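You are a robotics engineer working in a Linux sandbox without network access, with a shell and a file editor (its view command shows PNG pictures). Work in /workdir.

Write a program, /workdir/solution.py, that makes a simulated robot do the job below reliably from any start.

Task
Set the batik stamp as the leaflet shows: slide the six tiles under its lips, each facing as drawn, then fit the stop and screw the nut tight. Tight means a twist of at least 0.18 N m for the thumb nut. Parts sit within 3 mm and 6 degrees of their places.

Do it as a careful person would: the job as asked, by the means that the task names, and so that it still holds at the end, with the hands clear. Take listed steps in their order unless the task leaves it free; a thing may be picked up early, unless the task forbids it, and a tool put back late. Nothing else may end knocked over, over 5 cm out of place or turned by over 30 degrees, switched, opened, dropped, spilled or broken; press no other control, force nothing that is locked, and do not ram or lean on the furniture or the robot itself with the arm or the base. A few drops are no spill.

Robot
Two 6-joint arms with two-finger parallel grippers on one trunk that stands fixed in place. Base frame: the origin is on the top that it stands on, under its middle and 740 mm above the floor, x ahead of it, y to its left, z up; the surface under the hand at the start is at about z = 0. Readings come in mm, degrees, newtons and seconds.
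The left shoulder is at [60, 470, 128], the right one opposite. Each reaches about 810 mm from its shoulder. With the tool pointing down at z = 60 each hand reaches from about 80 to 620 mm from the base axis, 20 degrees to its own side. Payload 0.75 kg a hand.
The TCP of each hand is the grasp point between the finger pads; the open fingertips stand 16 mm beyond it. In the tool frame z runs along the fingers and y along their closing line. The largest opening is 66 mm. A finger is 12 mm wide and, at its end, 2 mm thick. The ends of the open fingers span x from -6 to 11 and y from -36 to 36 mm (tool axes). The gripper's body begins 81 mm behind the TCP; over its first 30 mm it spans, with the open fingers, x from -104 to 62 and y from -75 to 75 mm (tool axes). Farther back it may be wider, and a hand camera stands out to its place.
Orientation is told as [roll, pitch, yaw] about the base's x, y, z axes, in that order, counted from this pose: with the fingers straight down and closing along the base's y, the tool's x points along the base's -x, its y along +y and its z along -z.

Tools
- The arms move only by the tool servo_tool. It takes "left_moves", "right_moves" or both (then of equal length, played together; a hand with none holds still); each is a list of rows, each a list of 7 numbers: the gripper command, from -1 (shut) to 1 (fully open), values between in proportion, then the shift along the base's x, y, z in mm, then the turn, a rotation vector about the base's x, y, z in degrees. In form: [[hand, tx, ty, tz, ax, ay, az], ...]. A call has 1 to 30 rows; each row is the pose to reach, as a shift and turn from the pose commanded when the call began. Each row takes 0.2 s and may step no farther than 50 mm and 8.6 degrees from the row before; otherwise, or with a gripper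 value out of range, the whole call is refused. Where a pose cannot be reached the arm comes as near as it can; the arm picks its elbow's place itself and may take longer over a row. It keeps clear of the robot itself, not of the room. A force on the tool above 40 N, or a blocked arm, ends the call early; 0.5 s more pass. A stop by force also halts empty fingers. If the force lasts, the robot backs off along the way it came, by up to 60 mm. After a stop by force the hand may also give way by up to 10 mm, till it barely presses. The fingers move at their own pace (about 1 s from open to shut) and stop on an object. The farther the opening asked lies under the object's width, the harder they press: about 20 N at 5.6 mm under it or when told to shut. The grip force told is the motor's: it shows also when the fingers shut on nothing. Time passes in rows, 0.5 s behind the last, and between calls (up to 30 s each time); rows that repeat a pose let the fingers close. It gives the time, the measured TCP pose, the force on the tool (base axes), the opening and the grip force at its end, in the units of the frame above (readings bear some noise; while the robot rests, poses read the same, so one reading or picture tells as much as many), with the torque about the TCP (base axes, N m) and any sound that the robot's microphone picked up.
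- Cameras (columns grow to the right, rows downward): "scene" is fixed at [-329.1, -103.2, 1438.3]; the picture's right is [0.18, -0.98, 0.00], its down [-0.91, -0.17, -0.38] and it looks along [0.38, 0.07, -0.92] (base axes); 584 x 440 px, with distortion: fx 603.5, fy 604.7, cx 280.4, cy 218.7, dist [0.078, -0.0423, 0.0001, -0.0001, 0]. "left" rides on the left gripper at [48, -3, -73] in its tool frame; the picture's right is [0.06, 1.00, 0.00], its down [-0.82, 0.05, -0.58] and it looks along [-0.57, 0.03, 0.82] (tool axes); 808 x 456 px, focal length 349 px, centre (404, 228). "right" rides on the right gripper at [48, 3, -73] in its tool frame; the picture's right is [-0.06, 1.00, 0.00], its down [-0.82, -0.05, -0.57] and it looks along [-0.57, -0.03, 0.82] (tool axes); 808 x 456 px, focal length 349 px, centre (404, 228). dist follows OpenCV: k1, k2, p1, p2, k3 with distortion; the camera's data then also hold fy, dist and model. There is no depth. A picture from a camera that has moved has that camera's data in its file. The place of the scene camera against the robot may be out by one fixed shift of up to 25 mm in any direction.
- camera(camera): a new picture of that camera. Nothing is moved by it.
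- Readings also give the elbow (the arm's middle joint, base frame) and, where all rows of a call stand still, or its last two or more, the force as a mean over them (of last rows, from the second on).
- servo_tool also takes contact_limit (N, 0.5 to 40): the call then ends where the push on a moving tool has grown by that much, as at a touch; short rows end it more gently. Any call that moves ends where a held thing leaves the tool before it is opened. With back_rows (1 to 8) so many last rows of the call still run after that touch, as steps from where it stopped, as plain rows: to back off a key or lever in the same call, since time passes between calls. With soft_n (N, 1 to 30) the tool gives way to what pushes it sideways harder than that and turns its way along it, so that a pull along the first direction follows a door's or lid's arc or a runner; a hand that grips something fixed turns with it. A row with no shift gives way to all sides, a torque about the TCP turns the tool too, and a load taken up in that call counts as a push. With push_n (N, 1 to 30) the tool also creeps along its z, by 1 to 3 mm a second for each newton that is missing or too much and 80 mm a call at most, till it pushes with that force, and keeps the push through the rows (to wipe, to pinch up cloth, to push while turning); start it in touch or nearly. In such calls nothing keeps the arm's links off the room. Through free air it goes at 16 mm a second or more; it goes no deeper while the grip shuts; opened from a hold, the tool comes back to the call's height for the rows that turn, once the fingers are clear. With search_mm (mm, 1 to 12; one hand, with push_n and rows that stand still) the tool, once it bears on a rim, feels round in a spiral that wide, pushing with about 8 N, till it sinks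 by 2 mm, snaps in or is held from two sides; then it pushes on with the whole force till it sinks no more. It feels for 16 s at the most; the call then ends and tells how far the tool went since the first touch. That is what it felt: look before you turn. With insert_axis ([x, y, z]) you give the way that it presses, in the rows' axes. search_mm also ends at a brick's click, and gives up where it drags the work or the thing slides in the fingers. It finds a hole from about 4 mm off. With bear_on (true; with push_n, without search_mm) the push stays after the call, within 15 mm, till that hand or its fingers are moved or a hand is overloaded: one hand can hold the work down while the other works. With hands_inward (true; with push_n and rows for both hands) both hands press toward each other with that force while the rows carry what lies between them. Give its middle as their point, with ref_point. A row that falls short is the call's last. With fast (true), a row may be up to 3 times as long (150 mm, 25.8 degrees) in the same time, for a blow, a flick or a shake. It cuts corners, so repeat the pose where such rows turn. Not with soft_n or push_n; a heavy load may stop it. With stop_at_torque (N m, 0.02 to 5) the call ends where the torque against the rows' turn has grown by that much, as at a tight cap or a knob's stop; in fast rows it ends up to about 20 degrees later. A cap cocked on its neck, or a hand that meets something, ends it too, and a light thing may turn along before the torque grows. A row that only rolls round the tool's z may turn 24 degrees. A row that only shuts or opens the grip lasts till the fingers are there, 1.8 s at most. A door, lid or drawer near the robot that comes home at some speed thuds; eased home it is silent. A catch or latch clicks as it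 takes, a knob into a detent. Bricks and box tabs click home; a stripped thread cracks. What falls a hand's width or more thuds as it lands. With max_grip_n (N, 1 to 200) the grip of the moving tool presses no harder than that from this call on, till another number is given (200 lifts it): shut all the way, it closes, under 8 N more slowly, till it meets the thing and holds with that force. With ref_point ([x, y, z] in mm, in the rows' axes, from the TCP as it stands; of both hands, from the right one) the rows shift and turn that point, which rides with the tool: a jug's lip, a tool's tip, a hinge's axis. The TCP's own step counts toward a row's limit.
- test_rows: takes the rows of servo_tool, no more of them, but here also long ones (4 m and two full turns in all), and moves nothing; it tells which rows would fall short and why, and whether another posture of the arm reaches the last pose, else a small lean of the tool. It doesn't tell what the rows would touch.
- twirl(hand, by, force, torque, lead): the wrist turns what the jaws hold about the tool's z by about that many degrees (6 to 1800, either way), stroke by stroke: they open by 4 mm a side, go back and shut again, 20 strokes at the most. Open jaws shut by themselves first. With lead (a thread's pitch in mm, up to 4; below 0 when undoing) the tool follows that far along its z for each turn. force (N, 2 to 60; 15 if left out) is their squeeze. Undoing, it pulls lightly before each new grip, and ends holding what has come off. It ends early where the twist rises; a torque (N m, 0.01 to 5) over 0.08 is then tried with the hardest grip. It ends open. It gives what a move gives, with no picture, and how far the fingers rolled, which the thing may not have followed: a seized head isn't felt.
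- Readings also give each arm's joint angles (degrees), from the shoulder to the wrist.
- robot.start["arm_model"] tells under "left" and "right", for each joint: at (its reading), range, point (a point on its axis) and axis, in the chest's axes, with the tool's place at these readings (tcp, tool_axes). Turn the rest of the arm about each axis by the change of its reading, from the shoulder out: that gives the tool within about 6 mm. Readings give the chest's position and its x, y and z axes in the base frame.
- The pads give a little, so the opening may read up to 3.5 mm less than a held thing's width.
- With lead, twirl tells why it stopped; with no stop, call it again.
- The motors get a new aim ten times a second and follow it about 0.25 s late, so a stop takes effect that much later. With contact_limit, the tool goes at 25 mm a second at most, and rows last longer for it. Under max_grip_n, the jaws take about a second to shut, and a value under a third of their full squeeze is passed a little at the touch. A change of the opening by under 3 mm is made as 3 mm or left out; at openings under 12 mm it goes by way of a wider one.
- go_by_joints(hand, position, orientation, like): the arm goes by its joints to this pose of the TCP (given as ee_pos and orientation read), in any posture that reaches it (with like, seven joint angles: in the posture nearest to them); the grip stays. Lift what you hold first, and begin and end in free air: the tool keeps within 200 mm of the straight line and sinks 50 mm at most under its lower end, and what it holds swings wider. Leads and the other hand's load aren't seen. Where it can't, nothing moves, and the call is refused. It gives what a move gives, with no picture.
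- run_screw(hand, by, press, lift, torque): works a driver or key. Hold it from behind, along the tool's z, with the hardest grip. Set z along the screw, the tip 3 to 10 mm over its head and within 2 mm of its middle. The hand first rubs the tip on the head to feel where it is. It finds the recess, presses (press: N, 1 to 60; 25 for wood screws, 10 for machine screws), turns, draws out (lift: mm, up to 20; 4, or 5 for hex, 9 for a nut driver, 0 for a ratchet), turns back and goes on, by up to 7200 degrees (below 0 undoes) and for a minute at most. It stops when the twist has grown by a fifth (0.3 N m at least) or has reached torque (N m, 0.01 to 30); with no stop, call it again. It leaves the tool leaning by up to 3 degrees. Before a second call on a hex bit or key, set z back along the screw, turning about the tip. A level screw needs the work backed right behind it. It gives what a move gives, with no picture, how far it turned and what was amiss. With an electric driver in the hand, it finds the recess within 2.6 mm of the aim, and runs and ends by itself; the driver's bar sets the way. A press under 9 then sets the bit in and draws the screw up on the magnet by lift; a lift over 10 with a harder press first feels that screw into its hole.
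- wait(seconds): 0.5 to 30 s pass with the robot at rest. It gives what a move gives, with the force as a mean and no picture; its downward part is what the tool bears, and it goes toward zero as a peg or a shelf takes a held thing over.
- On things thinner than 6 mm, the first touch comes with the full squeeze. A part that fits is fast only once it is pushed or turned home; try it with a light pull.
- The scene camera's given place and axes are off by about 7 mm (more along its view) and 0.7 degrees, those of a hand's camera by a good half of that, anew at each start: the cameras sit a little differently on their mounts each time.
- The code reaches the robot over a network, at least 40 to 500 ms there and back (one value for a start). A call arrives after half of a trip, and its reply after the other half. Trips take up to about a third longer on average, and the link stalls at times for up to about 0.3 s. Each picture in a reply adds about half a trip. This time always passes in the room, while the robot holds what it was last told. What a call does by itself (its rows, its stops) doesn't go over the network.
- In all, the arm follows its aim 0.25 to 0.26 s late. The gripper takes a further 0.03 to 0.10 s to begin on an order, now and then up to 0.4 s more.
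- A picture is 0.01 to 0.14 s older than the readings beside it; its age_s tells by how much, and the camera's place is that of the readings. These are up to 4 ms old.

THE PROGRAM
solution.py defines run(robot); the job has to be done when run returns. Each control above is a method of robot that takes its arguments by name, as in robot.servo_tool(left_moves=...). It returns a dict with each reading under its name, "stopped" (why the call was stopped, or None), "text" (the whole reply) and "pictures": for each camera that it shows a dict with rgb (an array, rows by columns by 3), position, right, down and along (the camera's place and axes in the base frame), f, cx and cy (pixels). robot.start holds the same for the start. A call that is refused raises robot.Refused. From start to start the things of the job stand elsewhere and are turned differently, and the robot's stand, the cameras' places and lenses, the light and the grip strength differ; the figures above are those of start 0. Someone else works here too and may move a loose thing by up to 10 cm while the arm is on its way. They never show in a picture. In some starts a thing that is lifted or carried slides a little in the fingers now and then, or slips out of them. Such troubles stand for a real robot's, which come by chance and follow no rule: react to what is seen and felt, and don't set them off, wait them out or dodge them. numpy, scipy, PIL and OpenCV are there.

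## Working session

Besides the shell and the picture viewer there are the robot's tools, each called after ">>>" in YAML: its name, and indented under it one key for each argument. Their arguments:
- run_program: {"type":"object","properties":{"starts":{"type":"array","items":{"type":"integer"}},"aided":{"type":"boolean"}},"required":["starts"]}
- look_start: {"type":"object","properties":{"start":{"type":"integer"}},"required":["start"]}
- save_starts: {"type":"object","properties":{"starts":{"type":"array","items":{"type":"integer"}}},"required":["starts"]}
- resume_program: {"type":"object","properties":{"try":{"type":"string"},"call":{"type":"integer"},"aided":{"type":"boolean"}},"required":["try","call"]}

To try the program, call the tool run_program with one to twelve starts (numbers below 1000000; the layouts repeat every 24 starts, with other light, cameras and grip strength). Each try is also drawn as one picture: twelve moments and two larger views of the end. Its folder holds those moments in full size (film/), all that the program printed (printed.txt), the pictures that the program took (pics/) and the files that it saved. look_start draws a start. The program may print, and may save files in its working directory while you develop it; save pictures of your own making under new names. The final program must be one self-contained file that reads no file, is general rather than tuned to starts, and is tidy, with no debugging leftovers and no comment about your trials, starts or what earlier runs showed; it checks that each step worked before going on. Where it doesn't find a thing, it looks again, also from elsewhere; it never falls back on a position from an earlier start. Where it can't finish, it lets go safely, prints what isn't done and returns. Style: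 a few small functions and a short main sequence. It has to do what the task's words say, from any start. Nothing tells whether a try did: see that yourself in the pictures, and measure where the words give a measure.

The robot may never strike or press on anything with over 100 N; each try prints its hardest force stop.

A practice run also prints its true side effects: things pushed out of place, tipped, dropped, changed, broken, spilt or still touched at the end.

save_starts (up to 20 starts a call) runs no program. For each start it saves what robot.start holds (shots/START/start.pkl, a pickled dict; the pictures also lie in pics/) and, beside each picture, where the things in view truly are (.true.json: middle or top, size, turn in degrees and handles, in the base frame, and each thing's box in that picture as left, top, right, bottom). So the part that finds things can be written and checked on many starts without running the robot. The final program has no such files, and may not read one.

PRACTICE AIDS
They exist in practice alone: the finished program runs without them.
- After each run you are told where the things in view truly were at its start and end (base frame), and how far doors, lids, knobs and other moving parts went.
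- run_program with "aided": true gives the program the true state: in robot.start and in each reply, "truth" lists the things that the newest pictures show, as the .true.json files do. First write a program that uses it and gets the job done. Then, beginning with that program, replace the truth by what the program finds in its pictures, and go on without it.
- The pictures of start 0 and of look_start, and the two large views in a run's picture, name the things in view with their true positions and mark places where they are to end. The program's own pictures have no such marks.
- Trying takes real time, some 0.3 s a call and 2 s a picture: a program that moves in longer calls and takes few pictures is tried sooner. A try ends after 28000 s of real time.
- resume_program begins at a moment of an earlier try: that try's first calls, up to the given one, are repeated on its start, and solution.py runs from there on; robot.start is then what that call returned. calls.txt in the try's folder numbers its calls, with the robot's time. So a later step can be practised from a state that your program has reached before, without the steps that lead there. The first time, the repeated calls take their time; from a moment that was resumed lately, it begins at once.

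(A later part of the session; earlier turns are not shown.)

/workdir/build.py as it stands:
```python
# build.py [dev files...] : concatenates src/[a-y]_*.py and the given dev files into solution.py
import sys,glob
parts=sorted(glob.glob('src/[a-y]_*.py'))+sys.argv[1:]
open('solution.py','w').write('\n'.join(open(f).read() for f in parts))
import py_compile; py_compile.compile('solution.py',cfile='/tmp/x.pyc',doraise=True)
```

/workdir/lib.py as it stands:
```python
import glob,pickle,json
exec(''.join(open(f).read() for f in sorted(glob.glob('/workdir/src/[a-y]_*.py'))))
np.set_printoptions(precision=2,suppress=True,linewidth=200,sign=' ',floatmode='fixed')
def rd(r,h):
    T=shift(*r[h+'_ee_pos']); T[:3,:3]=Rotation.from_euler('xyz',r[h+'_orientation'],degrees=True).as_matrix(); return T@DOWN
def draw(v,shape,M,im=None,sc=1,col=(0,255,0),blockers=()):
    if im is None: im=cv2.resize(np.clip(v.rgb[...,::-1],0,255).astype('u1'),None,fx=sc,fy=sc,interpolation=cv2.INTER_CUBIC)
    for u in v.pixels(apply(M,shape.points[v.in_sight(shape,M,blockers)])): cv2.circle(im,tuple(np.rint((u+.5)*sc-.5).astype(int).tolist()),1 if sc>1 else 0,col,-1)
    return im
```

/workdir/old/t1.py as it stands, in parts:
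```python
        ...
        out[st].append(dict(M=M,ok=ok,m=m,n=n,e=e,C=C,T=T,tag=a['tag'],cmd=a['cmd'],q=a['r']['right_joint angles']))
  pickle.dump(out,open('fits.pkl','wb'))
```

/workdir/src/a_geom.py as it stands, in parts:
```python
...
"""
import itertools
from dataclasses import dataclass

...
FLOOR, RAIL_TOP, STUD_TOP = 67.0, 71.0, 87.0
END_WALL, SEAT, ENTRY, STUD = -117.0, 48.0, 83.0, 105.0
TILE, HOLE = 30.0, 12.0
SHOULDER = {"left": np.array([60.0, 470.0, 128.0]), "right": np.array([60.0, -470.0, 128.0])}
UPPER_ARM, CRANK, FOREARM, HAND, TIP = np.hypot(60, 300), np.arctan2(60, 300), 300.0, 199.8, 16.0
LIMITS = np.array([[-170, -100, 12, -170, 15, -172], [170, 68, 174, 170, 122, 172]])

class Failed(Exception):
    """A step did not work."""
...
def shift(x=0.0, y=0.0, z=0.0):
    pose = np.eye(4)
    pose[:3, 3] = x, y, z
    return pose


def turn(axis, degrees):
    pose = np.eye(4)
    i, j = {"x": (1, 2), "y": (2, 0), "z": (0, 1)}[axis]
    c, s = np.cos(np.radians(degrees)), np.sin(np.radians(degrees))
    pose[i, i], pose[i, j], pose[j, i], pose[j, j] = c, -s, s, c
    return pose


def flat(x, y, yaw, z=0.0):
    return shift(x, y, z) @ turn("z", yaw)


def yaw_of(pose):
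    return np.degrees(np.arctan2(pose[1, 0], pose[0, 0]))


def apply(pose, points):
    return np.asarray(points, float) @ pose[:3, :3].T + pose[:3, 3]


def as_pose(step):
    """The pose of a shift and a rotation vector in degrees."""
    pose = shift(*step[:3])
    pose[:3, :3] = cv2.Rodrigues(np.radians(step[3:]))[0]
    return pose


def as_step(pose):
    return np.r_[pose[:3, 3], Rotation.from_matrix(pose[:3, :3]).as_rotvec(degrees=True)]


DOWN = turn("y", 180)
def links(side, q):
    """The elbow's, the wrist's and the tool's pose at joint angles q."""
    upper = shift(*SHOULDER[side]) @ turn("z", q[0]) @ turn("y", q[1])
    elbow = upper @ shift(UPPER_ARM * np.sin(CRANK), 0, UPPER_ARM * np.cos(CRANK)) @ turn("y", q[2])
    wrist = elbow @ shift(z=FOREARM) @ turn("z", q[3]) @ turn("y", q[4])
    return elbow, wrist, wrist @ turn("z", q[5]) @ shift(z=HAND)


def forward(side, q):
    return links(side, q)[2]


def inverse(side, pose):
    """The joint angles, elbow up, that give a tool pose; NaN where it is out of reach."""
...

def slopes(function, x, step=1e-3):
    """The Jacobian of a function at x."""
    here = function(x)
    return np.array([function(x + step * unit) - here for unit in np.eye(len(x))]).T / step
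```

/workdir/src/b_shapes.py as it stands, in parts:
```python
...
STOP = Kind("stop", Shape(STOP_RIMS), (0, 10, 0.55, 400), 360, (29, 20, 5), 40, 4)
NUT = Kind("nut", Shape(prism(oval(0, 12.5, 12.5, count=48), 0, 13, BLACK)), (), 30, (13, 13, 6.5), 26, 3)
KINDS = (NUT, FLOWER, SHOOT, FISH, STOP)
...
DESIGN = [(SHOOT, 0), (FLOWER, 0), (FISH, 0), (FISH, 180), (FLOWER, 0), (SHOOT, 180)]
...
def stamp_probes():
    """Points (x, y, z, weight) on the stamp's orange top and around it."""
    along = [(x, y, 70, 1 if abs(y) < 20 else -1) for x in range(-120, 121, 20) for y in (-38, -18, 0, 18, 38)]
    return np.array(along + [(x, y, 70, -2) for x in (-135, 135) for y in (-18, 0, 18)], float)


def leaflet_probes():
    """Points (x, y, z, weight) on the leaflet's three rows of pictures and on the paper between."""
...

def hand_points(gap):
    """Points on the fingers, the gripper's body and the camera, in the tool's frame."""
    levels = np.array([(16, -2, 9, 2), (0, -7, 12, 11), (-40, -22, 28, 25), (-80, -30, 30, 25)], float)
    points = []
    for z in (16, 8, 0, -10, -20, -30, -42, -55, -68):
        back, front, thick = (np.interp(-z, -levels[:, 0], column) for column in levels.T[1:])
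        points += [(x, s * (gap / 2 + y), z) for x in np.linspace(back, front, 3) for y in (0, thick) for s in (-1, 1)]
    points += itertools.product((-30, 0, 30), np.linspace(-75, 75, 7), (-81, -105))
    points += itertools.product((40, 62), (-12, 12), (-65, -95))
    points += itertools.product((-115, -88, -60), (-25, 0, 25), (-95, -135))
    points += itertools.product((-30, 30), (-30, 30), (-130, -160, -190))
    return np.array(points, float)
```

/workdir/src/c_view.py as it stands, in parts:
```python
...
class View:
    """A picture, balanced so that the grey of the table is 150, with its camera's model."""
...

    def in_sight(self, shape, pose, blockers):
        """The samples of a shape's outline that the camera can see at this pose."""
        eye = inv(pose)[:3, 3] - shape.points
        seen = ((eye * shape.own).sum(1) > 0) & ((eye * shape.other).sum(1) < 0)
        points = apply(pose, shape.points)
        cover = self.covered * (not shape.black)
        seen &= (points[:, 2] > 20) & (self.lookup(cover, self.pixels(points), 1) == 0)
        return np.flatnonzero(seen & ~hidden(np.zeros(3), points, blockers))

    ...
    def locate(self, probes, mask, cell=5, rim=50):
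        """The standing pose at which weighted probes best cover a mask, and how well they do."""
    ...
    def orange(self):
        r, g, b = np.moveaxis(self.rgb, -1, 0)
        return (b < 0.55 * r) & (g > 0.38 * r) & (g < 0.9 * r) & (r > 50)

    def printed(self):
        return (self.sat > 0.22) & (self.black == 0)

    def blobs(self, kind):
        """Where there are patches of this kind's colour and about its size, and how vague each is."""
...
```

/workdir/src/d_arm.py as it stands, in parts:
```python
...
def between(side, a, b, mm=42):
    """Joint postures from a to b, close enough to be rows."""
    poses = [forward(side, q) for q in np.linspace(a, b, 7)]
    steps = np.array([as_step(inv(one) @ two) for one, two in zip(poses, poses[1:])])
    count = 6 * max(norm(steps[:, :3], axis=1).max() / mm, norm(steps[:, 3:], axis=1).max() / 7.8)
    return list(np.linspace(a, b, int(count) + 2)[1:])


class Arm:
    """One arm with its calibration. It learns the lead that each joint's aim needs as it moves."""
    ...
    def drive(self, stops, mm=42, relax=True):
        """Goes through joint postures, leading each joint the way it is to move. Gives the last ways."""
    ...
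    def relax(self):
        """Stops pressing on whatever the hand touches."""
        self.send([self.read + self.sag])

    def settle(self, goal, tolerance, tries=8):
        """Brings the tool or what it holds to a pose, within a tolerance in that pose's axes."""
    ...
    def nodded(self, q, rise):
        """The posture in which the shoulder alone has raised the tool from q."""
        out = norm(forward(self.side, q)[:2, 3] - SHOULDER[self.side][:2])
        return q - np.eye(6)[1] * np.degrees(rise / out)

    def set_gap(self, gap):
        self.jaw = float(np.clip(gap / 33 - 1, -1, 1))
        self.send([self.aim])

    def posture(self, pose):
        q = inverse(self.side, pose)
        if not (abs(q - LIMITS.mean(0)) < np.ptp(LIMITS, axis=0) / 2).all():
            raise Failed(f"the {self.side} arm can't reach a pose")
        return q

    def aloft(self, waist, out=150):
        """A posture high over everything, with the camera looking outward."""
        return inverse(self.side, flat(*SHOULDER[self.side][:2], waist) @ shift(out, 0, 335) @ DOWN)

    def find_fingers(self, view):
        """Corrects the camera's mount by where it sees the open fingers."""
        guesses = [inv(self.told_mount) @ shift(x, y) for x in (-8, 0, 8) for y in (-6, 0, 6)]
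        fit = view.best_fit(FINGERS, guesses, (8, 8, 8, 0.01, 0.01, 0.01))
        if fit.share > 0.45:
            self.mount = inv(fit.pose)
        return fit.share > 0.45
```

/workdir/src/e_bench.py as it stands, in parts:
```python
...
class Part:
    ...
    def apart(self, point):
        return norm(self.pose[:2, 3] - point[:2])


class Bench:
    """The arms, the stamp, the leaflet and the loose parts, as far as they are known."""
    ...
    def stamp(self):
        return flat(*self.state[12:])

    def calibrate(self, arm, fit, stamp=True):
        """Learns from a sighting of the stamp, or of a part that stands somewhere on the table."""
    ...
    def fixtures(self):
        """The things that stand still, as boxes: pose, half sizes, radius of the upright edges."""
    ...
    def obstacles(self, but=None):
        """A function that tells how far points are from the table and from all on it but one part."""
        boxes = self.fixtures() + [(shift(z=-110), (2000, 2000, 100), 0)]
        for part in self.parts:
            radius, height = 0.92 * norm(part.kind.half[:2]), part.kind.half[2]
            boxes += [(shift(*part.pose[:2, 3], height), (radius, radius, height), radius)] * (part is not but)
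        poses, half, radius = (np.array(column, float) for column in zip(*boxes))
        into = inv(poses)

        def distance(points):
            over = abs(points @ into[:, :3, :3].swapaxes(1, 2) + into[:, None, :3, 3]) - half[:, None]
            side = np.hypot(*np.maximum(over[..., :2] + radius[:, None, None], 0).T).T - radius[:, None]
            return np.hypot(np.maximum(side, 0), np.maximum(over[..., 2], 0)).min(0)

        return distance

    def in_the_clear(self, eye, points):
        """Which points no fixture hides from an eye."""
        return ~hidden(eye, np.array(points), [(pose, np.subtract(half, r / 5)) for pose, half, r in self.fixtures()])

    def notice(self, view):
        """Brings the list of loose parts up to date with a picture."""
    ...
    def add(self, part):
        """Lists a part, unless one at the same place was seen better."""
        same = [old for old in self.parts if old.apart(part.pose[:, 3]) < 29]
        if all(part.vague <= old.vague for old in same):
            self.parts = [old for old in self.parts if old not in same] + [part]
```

```bash
cd /workdir; python - <<'E'
s=open('src/e_bench.py').read()
s=s.replace('''        """A function that tells how far points are from the table and from all on it but one part."""
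        boxes = self.fixtures() + [(shift(z=-110), (2000, 2000, 100), 0)]''','''        """A function that tells how far points are from all that is on the table but one part."""
        boxes = self.fixtures()''')
open('src/e_bench.py','w').write(s)
s=open('src/b_shapes.py').read()
s=s.replace('def hand_points','@functools.cache\ndef hand_points')
open('src/b_shapes.py','w').write(s)
s=open('src/a_geom.py').read()
s=s.replace('import itertools\nfrom dataclasses import dataclass','import functools\nimport itertools\nfrom dataclasses import dataclass, replace')
s=s.replace('''def slopes(''','''def within_limits(q, margin=0.0):
    return (q > LIMITS[0] + margin).all() and (q < LIMITS[1] - margin).all()


def slopes(''')
s=s.replace("[[-170, -100, 12, -170, 15, -172], [170, 68, 174, 170, 122, 172]]","[[-170, -100, 24, -170, 13, -173], [170, 68, 172, 170, 121, 173]]")
open('src/a_geom.py','w').write(s)
s=open('src/d_arm.py').read()
s=s.replace("if not (abs(q - LIMITS.mean(0)) < np.ptp(LIMITS, axis=0) / 2).all():","if not within_limits(q):")
open('src/d_arm.py','w').write(s)
E
cat > src/f_plan.py <<'E'

# ---------------------------------------------------------------- planning

HOVER, SPARE, RELAY = 42, 15, 35    # height before a grasp, spare opening, effort of a regrasp


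@dataclass
class Plan:
    """An arm takes a part by a grasp to a goal: into the stamp, or to a spot for a regrasp."""
    arm: Arm
    grasp: np.ndarray
    goal: np.ndarray
    final: bool
    effort: float


def easiest(plans):
    return min(plans, key=lambda plan: plan.effort, default=Plan(None, None, None, False, np.inf))


def grasps(kind, final):
    """Tool poses in a part's frame. In the stamp the fingers have to close across the channel."""
    yaws = range(0, 360, 30 if kind is NUT else 180 if final or kind is STOP else 90)
    tilts = (0,) if final and kind is NUT else (0, 10, -10, 20, -20) + (32, -32) * (not final)
    pads = shift(0 if kind is NUT else -3, 0, -12)
    return [shift(z=kind.grip_at + 4 + abs(tilt) / 12) @ turn("z", yaw) @ turn("y", tilt) @ DOWN @ pads
            for yaw in yaws for tilt in tilts]


def room(arm, q, gap, distance, load=()):
    """How far the arm and points that it carries stay from the obstacles in posture q."""
    elbow, wrist, tool = links(arm.side, q)
    hand = apply(tool, np.vstack([hand_points(round(gap)), *load]))
    clear = distance(np.vstack([np.linspace(elbow[:3, 3], wrist[:3, 3], 8), hand]))
    return min(clear[:8].min() - 45, clear[8:].min(), hand[:, 2].min() + 10)


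def effort(arm, pose, gap, distance, lift=0):
    """How awkward it is to come down to a tool pose; infinite where that can't be done."""
    low = inverse(arm.side, pose)
    if not within_limits(low, 6):
        return np.inf
    high = inverse(arm.side, shift(z=HOVER) @ pose)
    if not within_limits(high, 4):
        return np.inf
    clear = min(room(arm, q, gap, distance) for q in (low + (high - low) * lift / HOVER, (low + high) / 2, high))
    tilt = np.degrees(np.arccos(np.clip(-pose[2, 2], -1, 1)))
    awkward = max(0, 12 - clear) ** 2 / 2 + max(0, 55 - low[2]) + abs(low[5]) / 40 + tilt / 3
    return awkward if clear > 2 else np.inf


def ways_to_set(bench, kind, place):
    """The arms and grasps with which a part can be brought to its place in the stamp."""
    distance, plans = bench.obstacles(), []
    for arm, grasp, yaw in itertools.product(bench.arms, grasps(kind, True), range(0, 360, kind.alike)):
        goal = place @ turn("z", yaw)
        path = [goal] if kind in (STOP, NUT) else [goal, shift(SEAT - ENTRY + 6) @ goal]
        cost = max(effort(arm, bench.stamp @ at @ grasp, kind.width + SPARE, distance, 14) for at in path)
        plans += [Plan(arm, grasp, goal, True, 2 * cost)] * bool(cost < np.inf)
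    return plans


def free_spots(part, arms, distance):
    """Spots on the table for a regrasp, the roomiest and easiest to reach first."""
    spots = np.mgrid[-40:540:30, -420:421:30, 9:10].reshape(3, -1).T.astype(float)
    clear = np.minimum(distance(spots), distance(spots + (0, 0, 18)))
    reach = np.array([norm(spots[:, :2] - SHOULDER[arm.side][:2], axis=1) for arm in arms]).max(0)
    merit = np.minimum(clear, 85) - 0.5 * np.maximum(reach - 530, 0) - 0.04 * norm(spots - part.pose[:3, 3], axis=1)
    usable = (clear > 34) & (reach < 690)
    return spots[usable][np.argsort(-merit[usable]), :2]


def plan_for(bench, part, settings):
    """The easiest next move that brings a part toward its place."""
    distance = bench.obstacles(but=part)

    def taking(plans, pose):
        return [replace(plan, effort=plan.effort + effort(plan.arm, pose @ plan.grasp, part.kind.width + SPARE, distance))
                for plan in plans]

    best = easiest(taking(settings, part.pose))
    if best.effort < easiest(settings).effort + RELAY:
        return best
    any_way = [Plan(arm, grasp, None, False, RELAY) for arm in bench.arms for grasp in grasps(part.kind, False)]
    picks = sorted((plan for plan in taking(any_way, part.pose) if plan.effort < np.inf), key=lambda plan: plan.effort)
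    setter = easiest(settings).arm
    if not picks or not setter:
        return best
    onward = [sorted(settings, key=lambda plan: plan.effort)[:10]]
    if all(pick.arm is not setter for pick in picks):
        onward.append([replace(plan, effort=4 * RELAY) for plan in any_way if plan.arm is setter])
    for seconds in onward:
        for count, spot in enumerate(free_spots(part, (picks[0].arm, setter), distance)[:40]):
            for pose in (flat(*spot, yaw) for yaw in range(0, 360 if part.kind is not NUT else 30, 15)):
                second = easiest(taking(seconds, pose)).effort
                if second + picks[0].effort < best.effort:
                    first = easiest(taking(picks[:12], pose))
                    best = easiest([best, replace(first, goal=pose, effort=first.effort + second)])
            if best.effort < picks[0].effort + seconds[0].effort + 10 + 3 * count:
                return best
    return best


def raised(arm, q, height, out):
    """The posture with the tool at least so high and at most so far out from the shoulder."""
    pose = forward(arm.side, q)
    away = pose[:2, 3] - SHOULDER[arm.side][:2]
    return inverse(arm.side, shift(*away * min(0, out / norm(away) - 1), max(0, height - pose[2, 3])) @ pose)


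def route(bench, arm, goal):
    """Postures that lead to a goal posture by a short way with room to spare."""
    distance, gap = bench.obstacles(), max(arm.gap, 33 * (arm.jaw + 1))
    load = [apply(arm.held @ shift(z=arm.kind.half[2]), np.multiply(corner, arm.kind.half))
            for corner in itertools.product((-1, 1), repeat=3) if arm.kind]

    def vias(q):
        options = [raised(arm, q, *how) for how in ((0, 999), (105, 999), (150, 540), (230, 470), (335, 300))]
        return [via for via in options if within_limits(via)] + [np.r_[arm.aloft(q[0], 250)[:5], q[5]]]

    def legs(stops):
        return [q for a, b in zip([arm.q, *stops], stops) for q in between(arm.side, a, b, 22)]

    best, least = None, np.inf
    options = [[up, over, goal] for up, over in itertools.product(vias(arm.q), vias(goal))]
    for stops, path in sorted(((stops, legs(stops)) for stops in options), key=lambda pair: len(pair[1])):
        cost = len(path)
        for q in path:
            if cost < least:
                clear = room(arm, q, gap, distance, load)
                cost += max(0, 24 - clear) ** 2 / 40 + 1000 * (clear < 1.5)
        if cost < least:
            best, least = stops, cost
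    if least > 3000:
        raise Failed(f"no free way for the {arm.side} arm")
    return [b for a, b in zip([arm.q, *best], best) if abs(b - a).max() > 0.01] or [goal]
E
cat > sim.py <<'E'
# offline planner test on the true layouts
from lib import *
import time,sys
L=pickle.load(open('layouts.pkl','rb')); K={k.name.split()[0]:k for k in KINDS}
def mk(n):
    class R: start=pickle.load(open(f'shots/{n}/start.pkl','rb'))
    b=Bench(R); b.state[12:]=[x for x in L[n] if x[0]=='stamp'][0][1:]; b.leaflet=flat(*[x for x in L[n] if x[0]=='leaflet'][0][1:])
    for k,*p in L[n]:
        if k in K: b.add(Part(K[k],flat(*p)))
    for a in b.arms: a.read=a.aloft(0)
    return b
def desc(p):
    g=p.grasp; return f"{p.arm.side[0]}{'' if p.final else '>(%d,%d)'%tuple(p.goal[:2,3])}"+(f't{np.degrees(np.arccos(-g[2,2])):.0f}' if g[2,2]>-.999 else '')+f':{p.effort:.0f}'
def test(n,rng=None,routes=False):
    b=mk(n); o=[]; t0=time.time()
    if rng is not None:
        for p in b.parts: p.pose=p.pose@turn('z',rng.uniform(0,360))
    for kind,place in [(k,flat(ENTRY,0,y,FLOOR)) for k,y in DESIGN]+[(STOP,shift(STUD-HOLE,0,FLOOR)),(NUT,shift(STUD,0,FLOOR+10))]:
        st=ways_to_set(b,kind,place); s=kind.name[:2]+' '
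        if not st: o.append(s+'NOSET'); continue
        part=min([p for p in b.parts if p.kind is kind],key=lambda p:p.apart(SHOULDER[easiest(st).arm.side]))
        for _ in range(4):
            p=plan_for(b,part,st)
            if p.effort==np.inf: s+='FAIL'; break
            s+=desc(p)+' '
            if routes:
                a=p.arm; a.jaw=(kind.width+SPARE)/33-1; a.gap=kind.width
                for tgt,hold in((shift(z=HOVER)@part.pose@p.grasp,0),(shift(z=HOVER if not p.final else 33)@(b.stamp if p.final else np.eye(4))@p.goal@p.grasp,1)):
                    if hold: b.parts.remove(part); a.kind,a.held,a.jaw=kind,inv(p.grasp),-1
                    r=route(b,a,a.posture(tgt)); d=b.obstacles()
                    c=min(room(a,q,a.gap,d) for u,w in zip([a.q,*r],r) for q in between(a.side,u,w,20)); z=max(forward(a.side,q)[2,3] for q in r)
                    s+=f'[{c:.0f},z{z:.0f}]'; a.read=r[-1]
                b.parts.append(part); a.kind=a.held=None
            if p.final: break
            part.pose=p.goal
        b.parts.remove(part); b.tiles_set+=kind not in(STOP,NUT); o.append(s)
    print(n,f'{time.time()-t0:.0f}s','| '.join(o),flush=True)
if __name__=='__main__':
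    for n in (map(int,sys.argv[2:]) if sys.argv[2:] else range(24)): test(n,routes=sys.argv[1]=='r')
E
export OMP_NUM_THREADS=1; timeout 550 python sim.py n
```

```text
0 1s sh l:3 | fl l:23 | fi r:26 | fi lt20:57 | fl l:23 | sh l:24 | st r:2 | nu l:1 
1 1s sh r:4 | fl r:26 | fi r:23 | fi rt10:40 | fl l>(50,120):71 rt10:34 | sh l>(50,120)t20:85 rt10:34 | st r:13 | nu r:1 
2 16s sh l>(-40,120)t32:77 l:5 | fl l:26 | fi l:27 | fi r>(470,0)t20:116 lt20:56 | fl r>(-10,120)t20:124 l:34 | sh r>(500,0)t32:116 lt20:57 | st l:8 | nu l:1 
3 1s sh l:4 | fl r:23 | fi r:25 | fi lt10:34 | fl l>(-40,120):61 l:23 | sh l:25 | st l:2 | nu r:1 
4 1s sh rt10:22 | fl rt10:32 | fi r:21 | fi l:25 | fl l:22 | sh rt10:33 | st l:4 | nu l:1 
5 1s sh l>(260,0):39 r:1 | fl r:24 | fi r:33 | fi r:25 | fl rt10:33 | sh rt20:52 | st r:10 | nu r:3 
6 1s sh rt20:40 | fl r:23 | fi rt10:36 | fi l>(260,30)t20:75 r:22 | fl lt20:43 | sh lt20:45 | st r:5 | nu r:1 
7 0s sh lt10:13 | fl r:22 | fi r:22 | fi rt10:40 | fl l:30 | sh l:30 | st r:4 | nu r:1 
8 1s sh l:1 | fl r:24 | fi r:22 | fi l:25 | fl l:22 | sh lt10:37 | st r:2 | nu r:1 
9 2s sh l>(50,90):48 r:7 | fl rt20:65 | fi r:25 | fi l>(50,120):71 rt10:34 | fl r:25 | sh l>(80,120):71 rt10:34 | st rt10:27 | nu r:1 
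10 2s sh rt20:22 | fl r:24 | fi r:26 | fi r>(260,-30)t10:69 r:24 | fl l>(260,0):59 r:23 | sh l>(260,0):61 r:24 | st rt20:24 | nu r:1 
11 1s sh r>(80,-240):39 r:2 | fl r:23 | fi r:25 | fi l:32 | fl lt20:56 | sh l:32 | st r:11 | nu r:1 
12 1s sh l>(-40,120):50 lt10:11 | fl r:24 | fi r:22 | fi l:32 | fl l:29 | sh lt10:35 | st r:2 | nu r:1 
13 1s sh r:4 | fl r:23 | fi r:24 | fi l>(230,30):62 r:23 | fl r:29 | sh r:49 | st r:6 | nu r:3 
14 1s sh l>(20,120):65 lt10:12 | fl r:22 | fi l:31 | fi l:31 | fl l:31 | sh l:31 | st rt10:21 | nu r:13 
15 1s sh r:5 | fl rt10:33 | fi rt10:40 | fi l>(260,-30):60 r:22 | fl l:30 | sh l:29 | st rt10:13 | nu r:1 
16 1s sh r:12 | fl rt10:34 | fi r:31 | fi l>(260,0):60 r:23 | fl l>(260,0):59 r:23 | sh rt20:43 | st r:3 | nu r:1 
17 2s sh l>(230,-30)t10:45 r:2 | fl r:25 | fi r:24 | fi l>(260,0)t10:67 r:22 | fl l:30 | sh l:33 | st r:5 | nu r:1 
18 1s sh l:4 | fl r>(260,-90):59 r:23 | fi r:22 | fi lt10:32 | fl r:23 | sh l:23 | st r:5 | nu r:1 
19 1s sh rt10:11 | fl rt10:35 | fi r:22 | fi l:29 | fl l:29 | sh l>(260,0):60 r:22 | st rt20:26 | nu r:1 
20 1s sh l>(260,30):39 r:1 | fl r:22 | fi r:23 | fi l:31 | fl l:31 | sh l>(260,0):61 r:23 | st r:2 | nu r:1 
21 1s sh lt10:13 | fl rt10:35 | fi r:22 | fi l:29 | fl l>(-10,120)t10:73 l:30 | sh l:30 | st rt10:15 | nu r:2 
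22 1s sh r:2 | fl r:23 | fi r:24 | fi l:31 | fl l:29 | sh l:33 | st r>(200,-240)t32:107 r:3 | nu r:1 
23 1s sh rt10:29 | fl r:24 | fi rt10:35 | fi l>(80,120):69 rt10:34 | fl rt10:35 | sh rt10:41 | st r:6 | nu r:1 
```

```bash
cd /workdir
cat > src/g_look.py <<'E'

# ---------------------------------------------------------------- looking

def park(bench, arm):
    home = arm.aloft(-25 if arm.side == "left" else 25)
    if abs(arm.q - home).max() > 8:
        arm.move(*route(bench, arm, home))


def go(bench, arm, q):
    """Takes an arm to a posture, with the other one out of the way."""
    park(bench, bench.arms[arm is bench.arms[0]])
    arm.move(*route(bench, arm, q))


def bearing(arm, point):
    x, y = point[:2] - SHOULDER[arm.side][:2]
    return np.degrees(np.arctan2(y, x))


def swing(arm, out=150, first=-5):
    """Swings an arm over its side of the table and yields a picture at each stop."""
    for waist in range(first, 135, 33):
        arm.move(arm.aloft(waist if arm.side == "right" else -waist, out))
        yield arm.picture()
    arm.move(arm.aloft(-25 if arm.side == "left" else 25))


def sweep(bench, out=150, first=-5):
    """Looks for loose parts all over the table."""
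    for arm in bench.arms:
        park(bench, arm)
    for arm in bench.arms:
        for view in swing(arm, out, first):
            bench.notice(view)


def find_roughly(bench):
    """The stamp's and the leaflet's rough poses, from the scene camera or else from the hands."""
    stamp = leaflet = (None, 0.3)
    scene = [View(bench.robot.camera(camera="scene")["pictures"]["scene"])]
    for views in (scene, [View(bench.robot.start["pictures"]["scene"])], *map(swing, bench.arms)):
        for view in views:
            stamp = max(stamp, view.locate(stamp_probes(), view.orange()), key=lambda pair: pair[1])
            leaflet = max(leaflet, view.locate(leaflet_probes(), view.printed()), key=lambda pair: pair[1])
        if stamp[1] > 0.55 and leaflet[1] > 0.5:
            break
    if stamp[0] is None or leaflet[0] is None:
        raise Failed("the stamp or the leaflet was not found")
    return stamp[0], leaflet[0]


def sight_stamp(bench, arm, rough):
    """Looks at the whole stamp from above, from several places if need be, and gives the best fit."""
    far = norm(rough[:2, 3] - SHOULDER[arm.side][:2])
    for aside, short in ((0, 200), (-10, 300), (10, 130), (20, 250), (-20, 180)):
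        arm.move(arm.aloft(bearing(arm, rough[:, 3]) + aside, np.clip(far - short, 150, 310)))
        view = arm.picture()
        seen, _ = view.locate(stamp_probes(), view.orange())
        guesses = [inv(view.pose) @ seen @ flat(x, 0, yaw) for x in (-12, 0, 12) for yaw in (0, 180)]
        fit = view.best_fit(STAMP, guesses, (20, 20, 20, 3, 3, 3), (10, 6, 4, 3, 2, 2))
        if fit.share > 0.76 and fit.matched > 290 and norm((seen - rough)[:2, 3]) < 130:
            return fit
    return None


def survey(bench):
    """Finds the stamp, the leaflet and the parts, and calibrates both arms on the stamp."""
    for arm in bench.arms:
        lifted = raised(arm, arm.q, 335, 400)
        arm.move(*[lifted] * int(within_limits(lifted)), arm.aloft(0))
        if not any(arm.find_fingers(view) for view in swing(arm, first=-5)):
            raise Failed(f"the {arm.side} camera does not show its fingers")
    rough, leaflet = find_roughly(bench)
    known = False
    for arm in sorted(bench.arms, key=lambda arm: norm(rough[:2, 3] - SHOULDER[arm.side][:2])):
        fit = sight_stamp(bench, arm, rough)
        if fit and not known:
            flipped = (inv(rough) @ arm.pose @ arm.mount @ fit.pose)[0, 0] < 0
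            bench.state[12:], known = (*rough[:2, 3], yaw_of(rough) + 180 * flipped), True
        if fit:
            bench.calibrate(arm, fit)
        arm.move(arm.aloft(-25 if arm.side == "left" else 25))
    if not known:
        raise Failed("the stamp was not seen clearly")
    bench.leaflet = shift(*(bench.stamp - rough)[:2, 3]) @ leaflet
    sweep(bench)


def measure(bench, arm, part, any_way):
    """Looks at a loose part and gives it as it stands now, or None if it isn't there."""
    view = arm.picture()
    if any_way:
        places = [spot for spot, _ in view.blobs(part.kind) if part.apart(spot) < 45] or [part.pose[:, 3]]
        turns = range(0, 360 if part.kind is STOP else part.kind.alike, 30)
        guesses = [flat(*spot[:2], yaw) for spot in places for yaw in turns]
    else:
        guesses = [part.pose @ shift(x, y) for x, y in ((0, 0), (4, 4), (4, -4), (-4, 4), (-4, -4))]
    fit = view.best_fit(part.kind.shape, [inv(view.pose) @ guess for guess in guesses], (10, 10, 6, 0.5, 0.5, 20))
    found = fit.share > 0.55 and fit.matched > 25
    if found:
        bench.calibrate(arm, fit, stamp=False)
        view.pose = arm.pose @ arm.mount
    bench.parts = [other for other in bench.parts if other is not part]
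    bench.notice(view)
    if not found:
        bench.parts = [other for other in bench.parts if other.kind is not part.kind or other.apart(part.pose[:, 3]) > 25]
        return None
    pose = view.pose @ fit.pose
    part = Part(part.kind, flat(*pose[:2, 3], yaw_of(pose), pose[2, 3]))
    bench.add(part)
    return part


def viewpoints(bench, point):
    """Arms and postures from which a hand camera sees a point well, the easiest first."""
    distance, options = bench.obstacles(), []
    for arm, height, yaw, tilt in itertools.product(bench.arms, (115, 170, 240), (0, 45, -45, 90, -90), (0, 18, 36)):
        pose = flat(*point[:2], bearing(arm, point), point[2]) @ turn("y", -tilt) @ flat(0, 0, yaw, height) @ DOWN
        q = inverse(arm.side, pose)
        if within_limits(q, 6) and bench.in_the_clear((pose @ arm.mount)[:3, 3], [point + (0, 0, 8)])[0]:
            cost = height / 10 + abs(yaw) / 10 + tilt / 2 + abs(q - arm.q).max() / 12
            options.append((cost + 3 * max(0, 25 - room(arm, q, 66, distance)), arm, q))
    return [option[1:] for option in sorted(options, key=lambda option: option[0]) if option[0] < 110]


def find(bench, kind, near):
    """A close look at a loose part of this kind. Searches the table again if none is where it was."""
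    for search in (None, (150, -5), (320, 10), (240, -20)):
        if search:
            sweep(bench, *search)
        for _ in range(4):
            for part in sorted((p for p in bench.parts if p.kind is kind), key=lambda p: p.apart(near) + p.vague / 2)[:1]:
                for arm, q in viewpoints(bench, part.pose[:3, 3])[:1]:
                    arm.jaw = 1.0
                    go(bench, arm, q)
                    seen = measure(bench, arm, part, any_way=True)
                    if seen:
                        return seen
                bench.parts = [other for other in bench.parts if other is not part]
    raise Failed(f"no {kind.name} was found")


def look_at_held(arm):
    """A picture, from which the pose of the part in the fingers is measured again."""
    view = arm.picture()
    pads = shift(z=arm.kind.grip_at + 4)
    guesses = [inv(arm.mount) @ as_pose(np.array([x, 0, z, 0, 0, 0.0])) @ arm.held for x, z in ((0, 0), (4, 0), (-4, 0), (0, 5))]
    fit = view.best_fit(arm.kind.shape, guesses, (3, 3, 3, 2, 3, 3))
    if fit.share < 0.4 or arm.gap < arm.kind.width - 6:
        raise Failed(f"the {arm.kind.name} is no longer in the hand")
    arm.held = arm.mount @ fit.pose
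    return view


def stamp_in(bench, arm, view):
    """The stamp's pose as this arm sees it from close by."""
    half = arm.kind.half if arm.kind else (0, 0, 0)
    row = bench.fixtures()[-1:] * (bench.tiles_set > 0)
    blockers = [(inv(view.pose) @ pose, np.add(size, 1.5)) for pose, size, _ in row]
    blockers += [(inv(arm.mount) @ arm.held @ shift(z=half[2]), np.add(half, 1.5))] if arm.kind else []
    guesses = [inv(view.pose) @ bench.stamp @ shift(x, y) for x, y in ((0, 0), (3, 3), (3, -3), (-3, 3), (-3, -3))]
    fit = view.best_fit(STAMP, guesses, (4, 4, 2, 0.4, 0.4, 1), blockers=blockers)
    if fit.share < 0.5 or fit.matched < 20:
        raise Failed("the stamp was not seen from close by")
    bench.calibrate(arm, fit)
    return arm.pose @ arm.mount @ fit.pose
E
cat > src/h_job.py <<'E'

# ---------------------------------------------------------------- the job

ROUGH, FINE = np.array([2.5, 2.5, 2.5, 2, 2, 2.5]), np.array([1.5, 1.5, 1, 2, 2, 2.5])


def lift(arm, height=HOVER):
    arm.move(arm.posture(shift(z=height) @ arm.pose), mm=20)


def let_go(arm):
    """Opens the fingers without dragging the part, and rises."""
    arm.relax()
    arm.set_gap(arm.kind.width + SPARE)
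    arm.kind = arm.held = None
    lift(arm)


def pick_up(bench, part, plan):
    """Takes a part from the table. Tells whether it is in the hand."""
    arm, kind = plan.arm, part.kind
    arm.jaw = (kind.width + SPARE) / 33 - 1
    go(bench, arm, arm.posture(shift(z=HOVER) @ part.pose @ plan.grasp))
    seen = measure(bench, arm, part, any_way=False)
    if not seen or part.apart(seen.pose[:, 3]) > 12:
        return False
    target = seen.pose @ plan.grasp
    arm.settle(shift(z=2 * kind.half[2] - kind.grip_at + 8) @ target, ROUGH)
    arm.move(arm.posture(target), mm=12)
    arm.settle(target, FINE, tries=3)
    arm.set_gap(0)
    arm.kind, arm.held = kind, inv(arm.pose) @ seen.pose
    if abs(arm.gap - kind.width + 1) > 4:
        let_go(arm)
        return False
    bench.parts.remove(seen)
    lift(arm)
    look_at_held(arm)
    return True


def put_down(bench, arm, pose):
    """Stands the held part on the table."""
    go(bench, arm, arm.posture(shift(z=HOVER) @ pose @ inv(arm.held)))
    look_at_held(arm)
    arm.settle(shift(z=8) @ pose, ROUGH)
    arm.drive([arm.posture(shift(z=-4) @ pose @ inv(arm.held))], mm=6, relax=False)
    bench.add(Part(arm.kind, pose))
    let_go(arm)


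def fetch(bench, kind, place):
    """Brings a part of this kind into a hand that can set it, by way of regrasps if need be."""
    settings = ways_to_set(bench, kind, place)
    if not settings:
        raise Failed(f"no arm can bring the {kind.name} to its place")
    near = SHOULDER[easiest(settings).arm.side]
    for _ in range(8):
        part = find(bench, kind, near)
        plan = plan_for(bench, part, settings)
        if not plan.arm:
            raise Failed(f"the {kind.name} can't be grasped")
        if pick_up(bench, part, plan):
            if plan.final:
                return plan
            put_down(bench, plan.arm, plan.goal)
            near = plan.goal[:, 3]
    raise Failed(f"the {kind.name} could not be picked up")


def hover_over(bench, arm, goal, rise, tolerance):
    """Holds the part where a nod of the shoulder brings it to a goal in the stamp. Gives the stamp's pose."""
    for _ in range(5):
        stamp = stamp_in(bench, arm, look_at_held(arm))
        above = forward(arm.side, arm.nodded(arm.posture(stamp @ goal @ inv(arm.held)), rise)) @ arm.held
        if (abs(as_step(inv(above) @ arm.pose @ arm.held)) < 1.3 * np.array(tolerance)).all():
            break
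        arm.settle(above, tolerance)
    return stamp


def held_in(stamp, arm):
    return as_step(inv(stamp) @ arm.pose @ arm.held)


def press_down(arm, depth):
    arm.drive([arm.nodded(arm.q, -depth)], mm=5, relax=False)


def set_tile(bench, kind, yaw):
    plan = fetch(bench, kind, flat(ENTRY, 0, yaw, FLOOR))
    arm = plan.arm
    go(bench, arm, arm.posture(bench.stamp @ shift(z=38) @ plan.goal @ inv(arm.held)))
    stamp = stamp_in(bench, arm, look_at_held(arm))
    arm.settle(stamp @ shift(z=31) @ plan.goal, (2, 2, 3, 2, 2, 2))
    for _ in range(4):
        arm.move(arm.nodded(arm.posture(stamp @ plan.goal @ inv(arm.held)), 9), mm=10)
        stamp = hover_over(bench, arm, plan.goal, 9, (1.5, 0.3, 2, 1.2, 2, 0.8))
        press_down(arm, held_in(stamp, arm)[2] - FLOOR + 4)
        stamp = stamp_in(bench, arm, look_at_held(arm))
        if held_in(stamp, arm)[2] < FLOOR + 1.2:
            break
    for extra in (0, 4, 8):
        way = SEAT - held_in(stamp, arm)[0] - extra - 5 * (bench.tiles_set == 5)
        if way > -2:
            break
        arm.drive([arm.posture(stamp @ shift(x, 0, -4) @ inv(stamp) @ arm.pose) for x in (0, way)], mm=6, relax=False)
        if held_in(stamp, arm)[0] < SEAT + 1.5:
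            break
    bench.tiles_set += 1
    stamp = stamp_in(bench, arm, look_at_held(arm))
    let_go(arm)


def run(robot):
    bench = Bench(robot)
    try:
        survey(bench)
        for kind, yaw in DESIGN:
            set_tile(bench, kind, yaw)
    except Failed as why:
        print(why)
E
cat > dev/trace.py <<'E'

# ---- development hooks
import time as _time
np.set_printoptions(precision=1,suppress=True,linewidth=200,floatmode='fixed')
_log=open('trace.txt','w'); _depth=[0]; _clock=[0.0]; _pics=[0]
def _p(*a): print(f'{_clock[0]:6.1f}',' '*_depth[0],*a,file=_log,flush=True)
def _f(x):
    if isinstance(x,np.ndarray): return str(as_step(x)) if x.shape==(4,4) else str(x)
    if isinstance(x,Arm): return x.side
    if isinstance(x,Kind): return x.name
    if isinstance(x,Part): return f'<{x.kind.name} {x.pose[:3,3]} {yaw_of(x.pose):.0f}>'
    if isinstance(x,Plan): return f'<{x.arm and x.arm.side} g{_f(x.grasp)} to {_f(x.goal)} {x.final} {x.effort:.0f}>'
    if isinstance(x,Fit): return f'<fit {x.matched} {x.share:.2f}>'
    if isinstance(x,(Bench,View)): return ''
    if isinstance(x,float): return f'{x:.1f}'
    return str(x)
def _wrap(owner,name,before=True,after=None):
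    get=owner.get if isinstance(owner,dict) else lambda n: getattr(owner,n,None)
    fn=get(name)
    if fn is None: return
    def w(*a,**k):
        if before: _p(name,*map(_f,a))
        _depth[0]+=1
        try: r=fn(*a,**k)
        except Exception as e: _depth[0]-=1; _p(name,'RAISED',repr(e)); raise
        _depth[0]-=1
        if after: _p('=',name,after(r,*a))
        return r
    if isinstance(owner,dict): owner[name]=w
    else: setattr(owner,name,w)
_G=globals()
_take=Arm.take
def take(self,reply): _take(self,reply); _clock[0]=reply['clock']
Arm.take=take
_picture=Arm.picture
def picture(self):
    v=_picture(self); _pics[0]+=1; return v
Arm.picture=picture
_best=View.best_fit; _fits=[]
def best_fit(self,shape,guesses,spread,*a,**k):
    f=_best(self,shape,guesses,spread,*a,**k); name=[n for n,s in [('stamp',STAMP),('fingers',FINGERS)]+[(x.name,x.shape) for x in KINDS] if s is shape]
    _p('fit',*name,f'pic{_pics[0]}',_f(f),as_step(inv(guesses[0])@f.pose)); _fits.append((_pics[0],name[0] if name else '',f.pose,k.get('blockers',())))
    import pickle; pickle.dump(_fits,open('fits.pkl','wb')); return f
View.best_fit=best_fit
_move=Arm.move
def move(self,*stops,**k):
    d=stops[-1]-[self.q,*stops][-2]; _move(self,*stops,**k)
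    with np.printoptions(precision=2): _p('move',len(stops),d,'short',stops[-1]-self.q,'play',self.play)
Arm.move=move
_F=lambda arm: f"F{np.array(arm.reply[arm.side+'_force'])} gap {arm.gap}"
_wrap(Arm,'settle',False,lambda r,s,g,*a:f'{r} {as_step(inv(g)@s.pose@(np.eye(4) if s.held is None else s.held))}')
_wrap(Arm,'set_gap',False,lambda r,s,*a:_F(s))
for _n in 'set_tile fit_stop screw_nut put_down let_go sweep hover_over'.split(): _wrap(_G,_n)
_wrap(_G,'survey',True,lambda r,b:f'{b.state} '+' '.join(map(_f,b.parts)))
for _n in 'find plan_for pick_up measure'.split(): _wrap(_G,_n,False,lambda r,*a:_f(r))
_wrap(_G,'press_down',False,lambda r,arm,d:f'{d:.1f} {_F(arm)}')
_wrap(_G,'held_in',False,lambda r,s,arm:f'{r} {_F(arm)}')
_wrap(_G,'look_at_held',False,lambda r,arm:_f(turn("y",180)@arm.held))
_wrap(_G,'stamp_in',False,lambda r,b,arm,v:f'held at {as_step(inv(r)@arm.pose@arm.held)}' if arm.kind else '')
E
python build.py dev/trace.py
```

```text
(no output)
```

>>> run_program:
  starts: [53,56]

```text
start 53: the program ran to its end; ended at 411 s after 219 calls; force stops 0; side effects: none; picture: runs/009_start53/film.png
truly, at the start (base frame, mm): shoot tile middle [133.0, 163.0, 15.0], turned 64.0 degrees; flower tile middle [10.0, -146.0, 15.0], turned -166.0 degrees; fish tile middle [287.0, -103.0, 15.0], turned -51.0 degrees; fish tile middle [285.0, -230.0, 15.0], turned 160.0 degrees; flower tile middle [96.0, 103.0, 15.0], turned 60.0 degrees; shoot tile middle [-34.0, 152.0, 15.0], turned 157.0 degrees; end stop middle [32.0, -320.0, 5.0], turned 68.0 degrees; thumb nut middle [68.0, -160.0, 7.0], turned 23.0 degrees; stamp back middle [140.0, -100.0, 49.0], turned -90.0 degrees; leaflet middle [444.0, -149.0, 133.0], turned -85.0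 degrees
truly, at the end (base frame, mm): shoot tile middle [140.0, -148.0, 81.0], turned 90.0 degrees; flower tile middle [141.0, -28.0, 81.0], turned -90.0 degrees; fish tile middle [140.0, -88.0, 81.0], turned 90.0 degrees; fish tile middle [140.0, -58.0, 81.0], turned -90.0 degrees; flower tile middle [140.0, -118.0, 81.0], turned 90.0 degrees; shoot tile middle [141.0, 2.0, 81.0], turned -90.0 degrees; end stop middle [32.0, -320.0, 5.0], turned 68.0 degrees; thumb nut middle [68.0, -160.0, 7.0], turned 23.0 degrees; stamp back middle [140.0, -100.0, 49.0], turned -90.0 degrees; leaflet middle [444.0, -149.0, 133.0], turned -85.0 degrees

start 56: the program ran to its end; ended at 132 s after 72 calls; force stops 0; side effects: none; picture: runs/009_start56/film.png
truly, at the start (base frame, mm): shoot tile middle [274.0, 132.0, 15.0], turned -89.0 degrees; flower tile middle [22.0, -306.0, 15.0], turned -167.0 degrees; fish tile middle [11.0, 235.0, 15.0], turned -58.0 degrees; fish tile middle [150.0, -115.0, 15.0], turned -118.0 degrees; flower tile middle [109.0, 297.0, 15.0], turned 74.0 degrees; shoot tile middle [192.0, 271.0, 15.0], turned -76.0 degrees; end stop middle [141.0, -225.0, 5.0], turned -125.0 degrees; thumb nut middle [240.0, -80.0, 7.0], turned -133.0 degrees; leaflet middle [446.0, 104.0, 133.0], turned -82.0 degrees; stamp back middle [140.0, 100.0, 49.0], turned -90.0 degrees
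truly, at the end (base frame, mm): shoot tile middle [140.0, 52.0, 81.0], turned -90.0 degrees; flower tile middle [37.0, -207.0, 17.0], turned 135.0 degrees; fish tile middle [11.0, 235.0, 15.0], turned -58.0 degrees; fish tile middle [150.0, -115.0, 15.0], turned -118.0 degrees; flower tile middle [109.0, 297.0, 15.0], turned 74.0 degrees; shoot tile middle [192.0, 271.0, 15.0], turned -76.0 degrees; end stop middle [141.0, -225.0, 5.0], turned -125.0 degrees; thumb nut middle [240.0, -80.0, 7.0], turned -133.0 degrees; stamp back middle [140.0, 100.0, 49.0], turned -90.0 degrees; leaflet middle [446.0, 104.0, 133.0], turned -82.0 degrees
the right arm was stopped: stopped in row 8 (right hand): the held thing left the tool; the commanded pose is now the measured one
```

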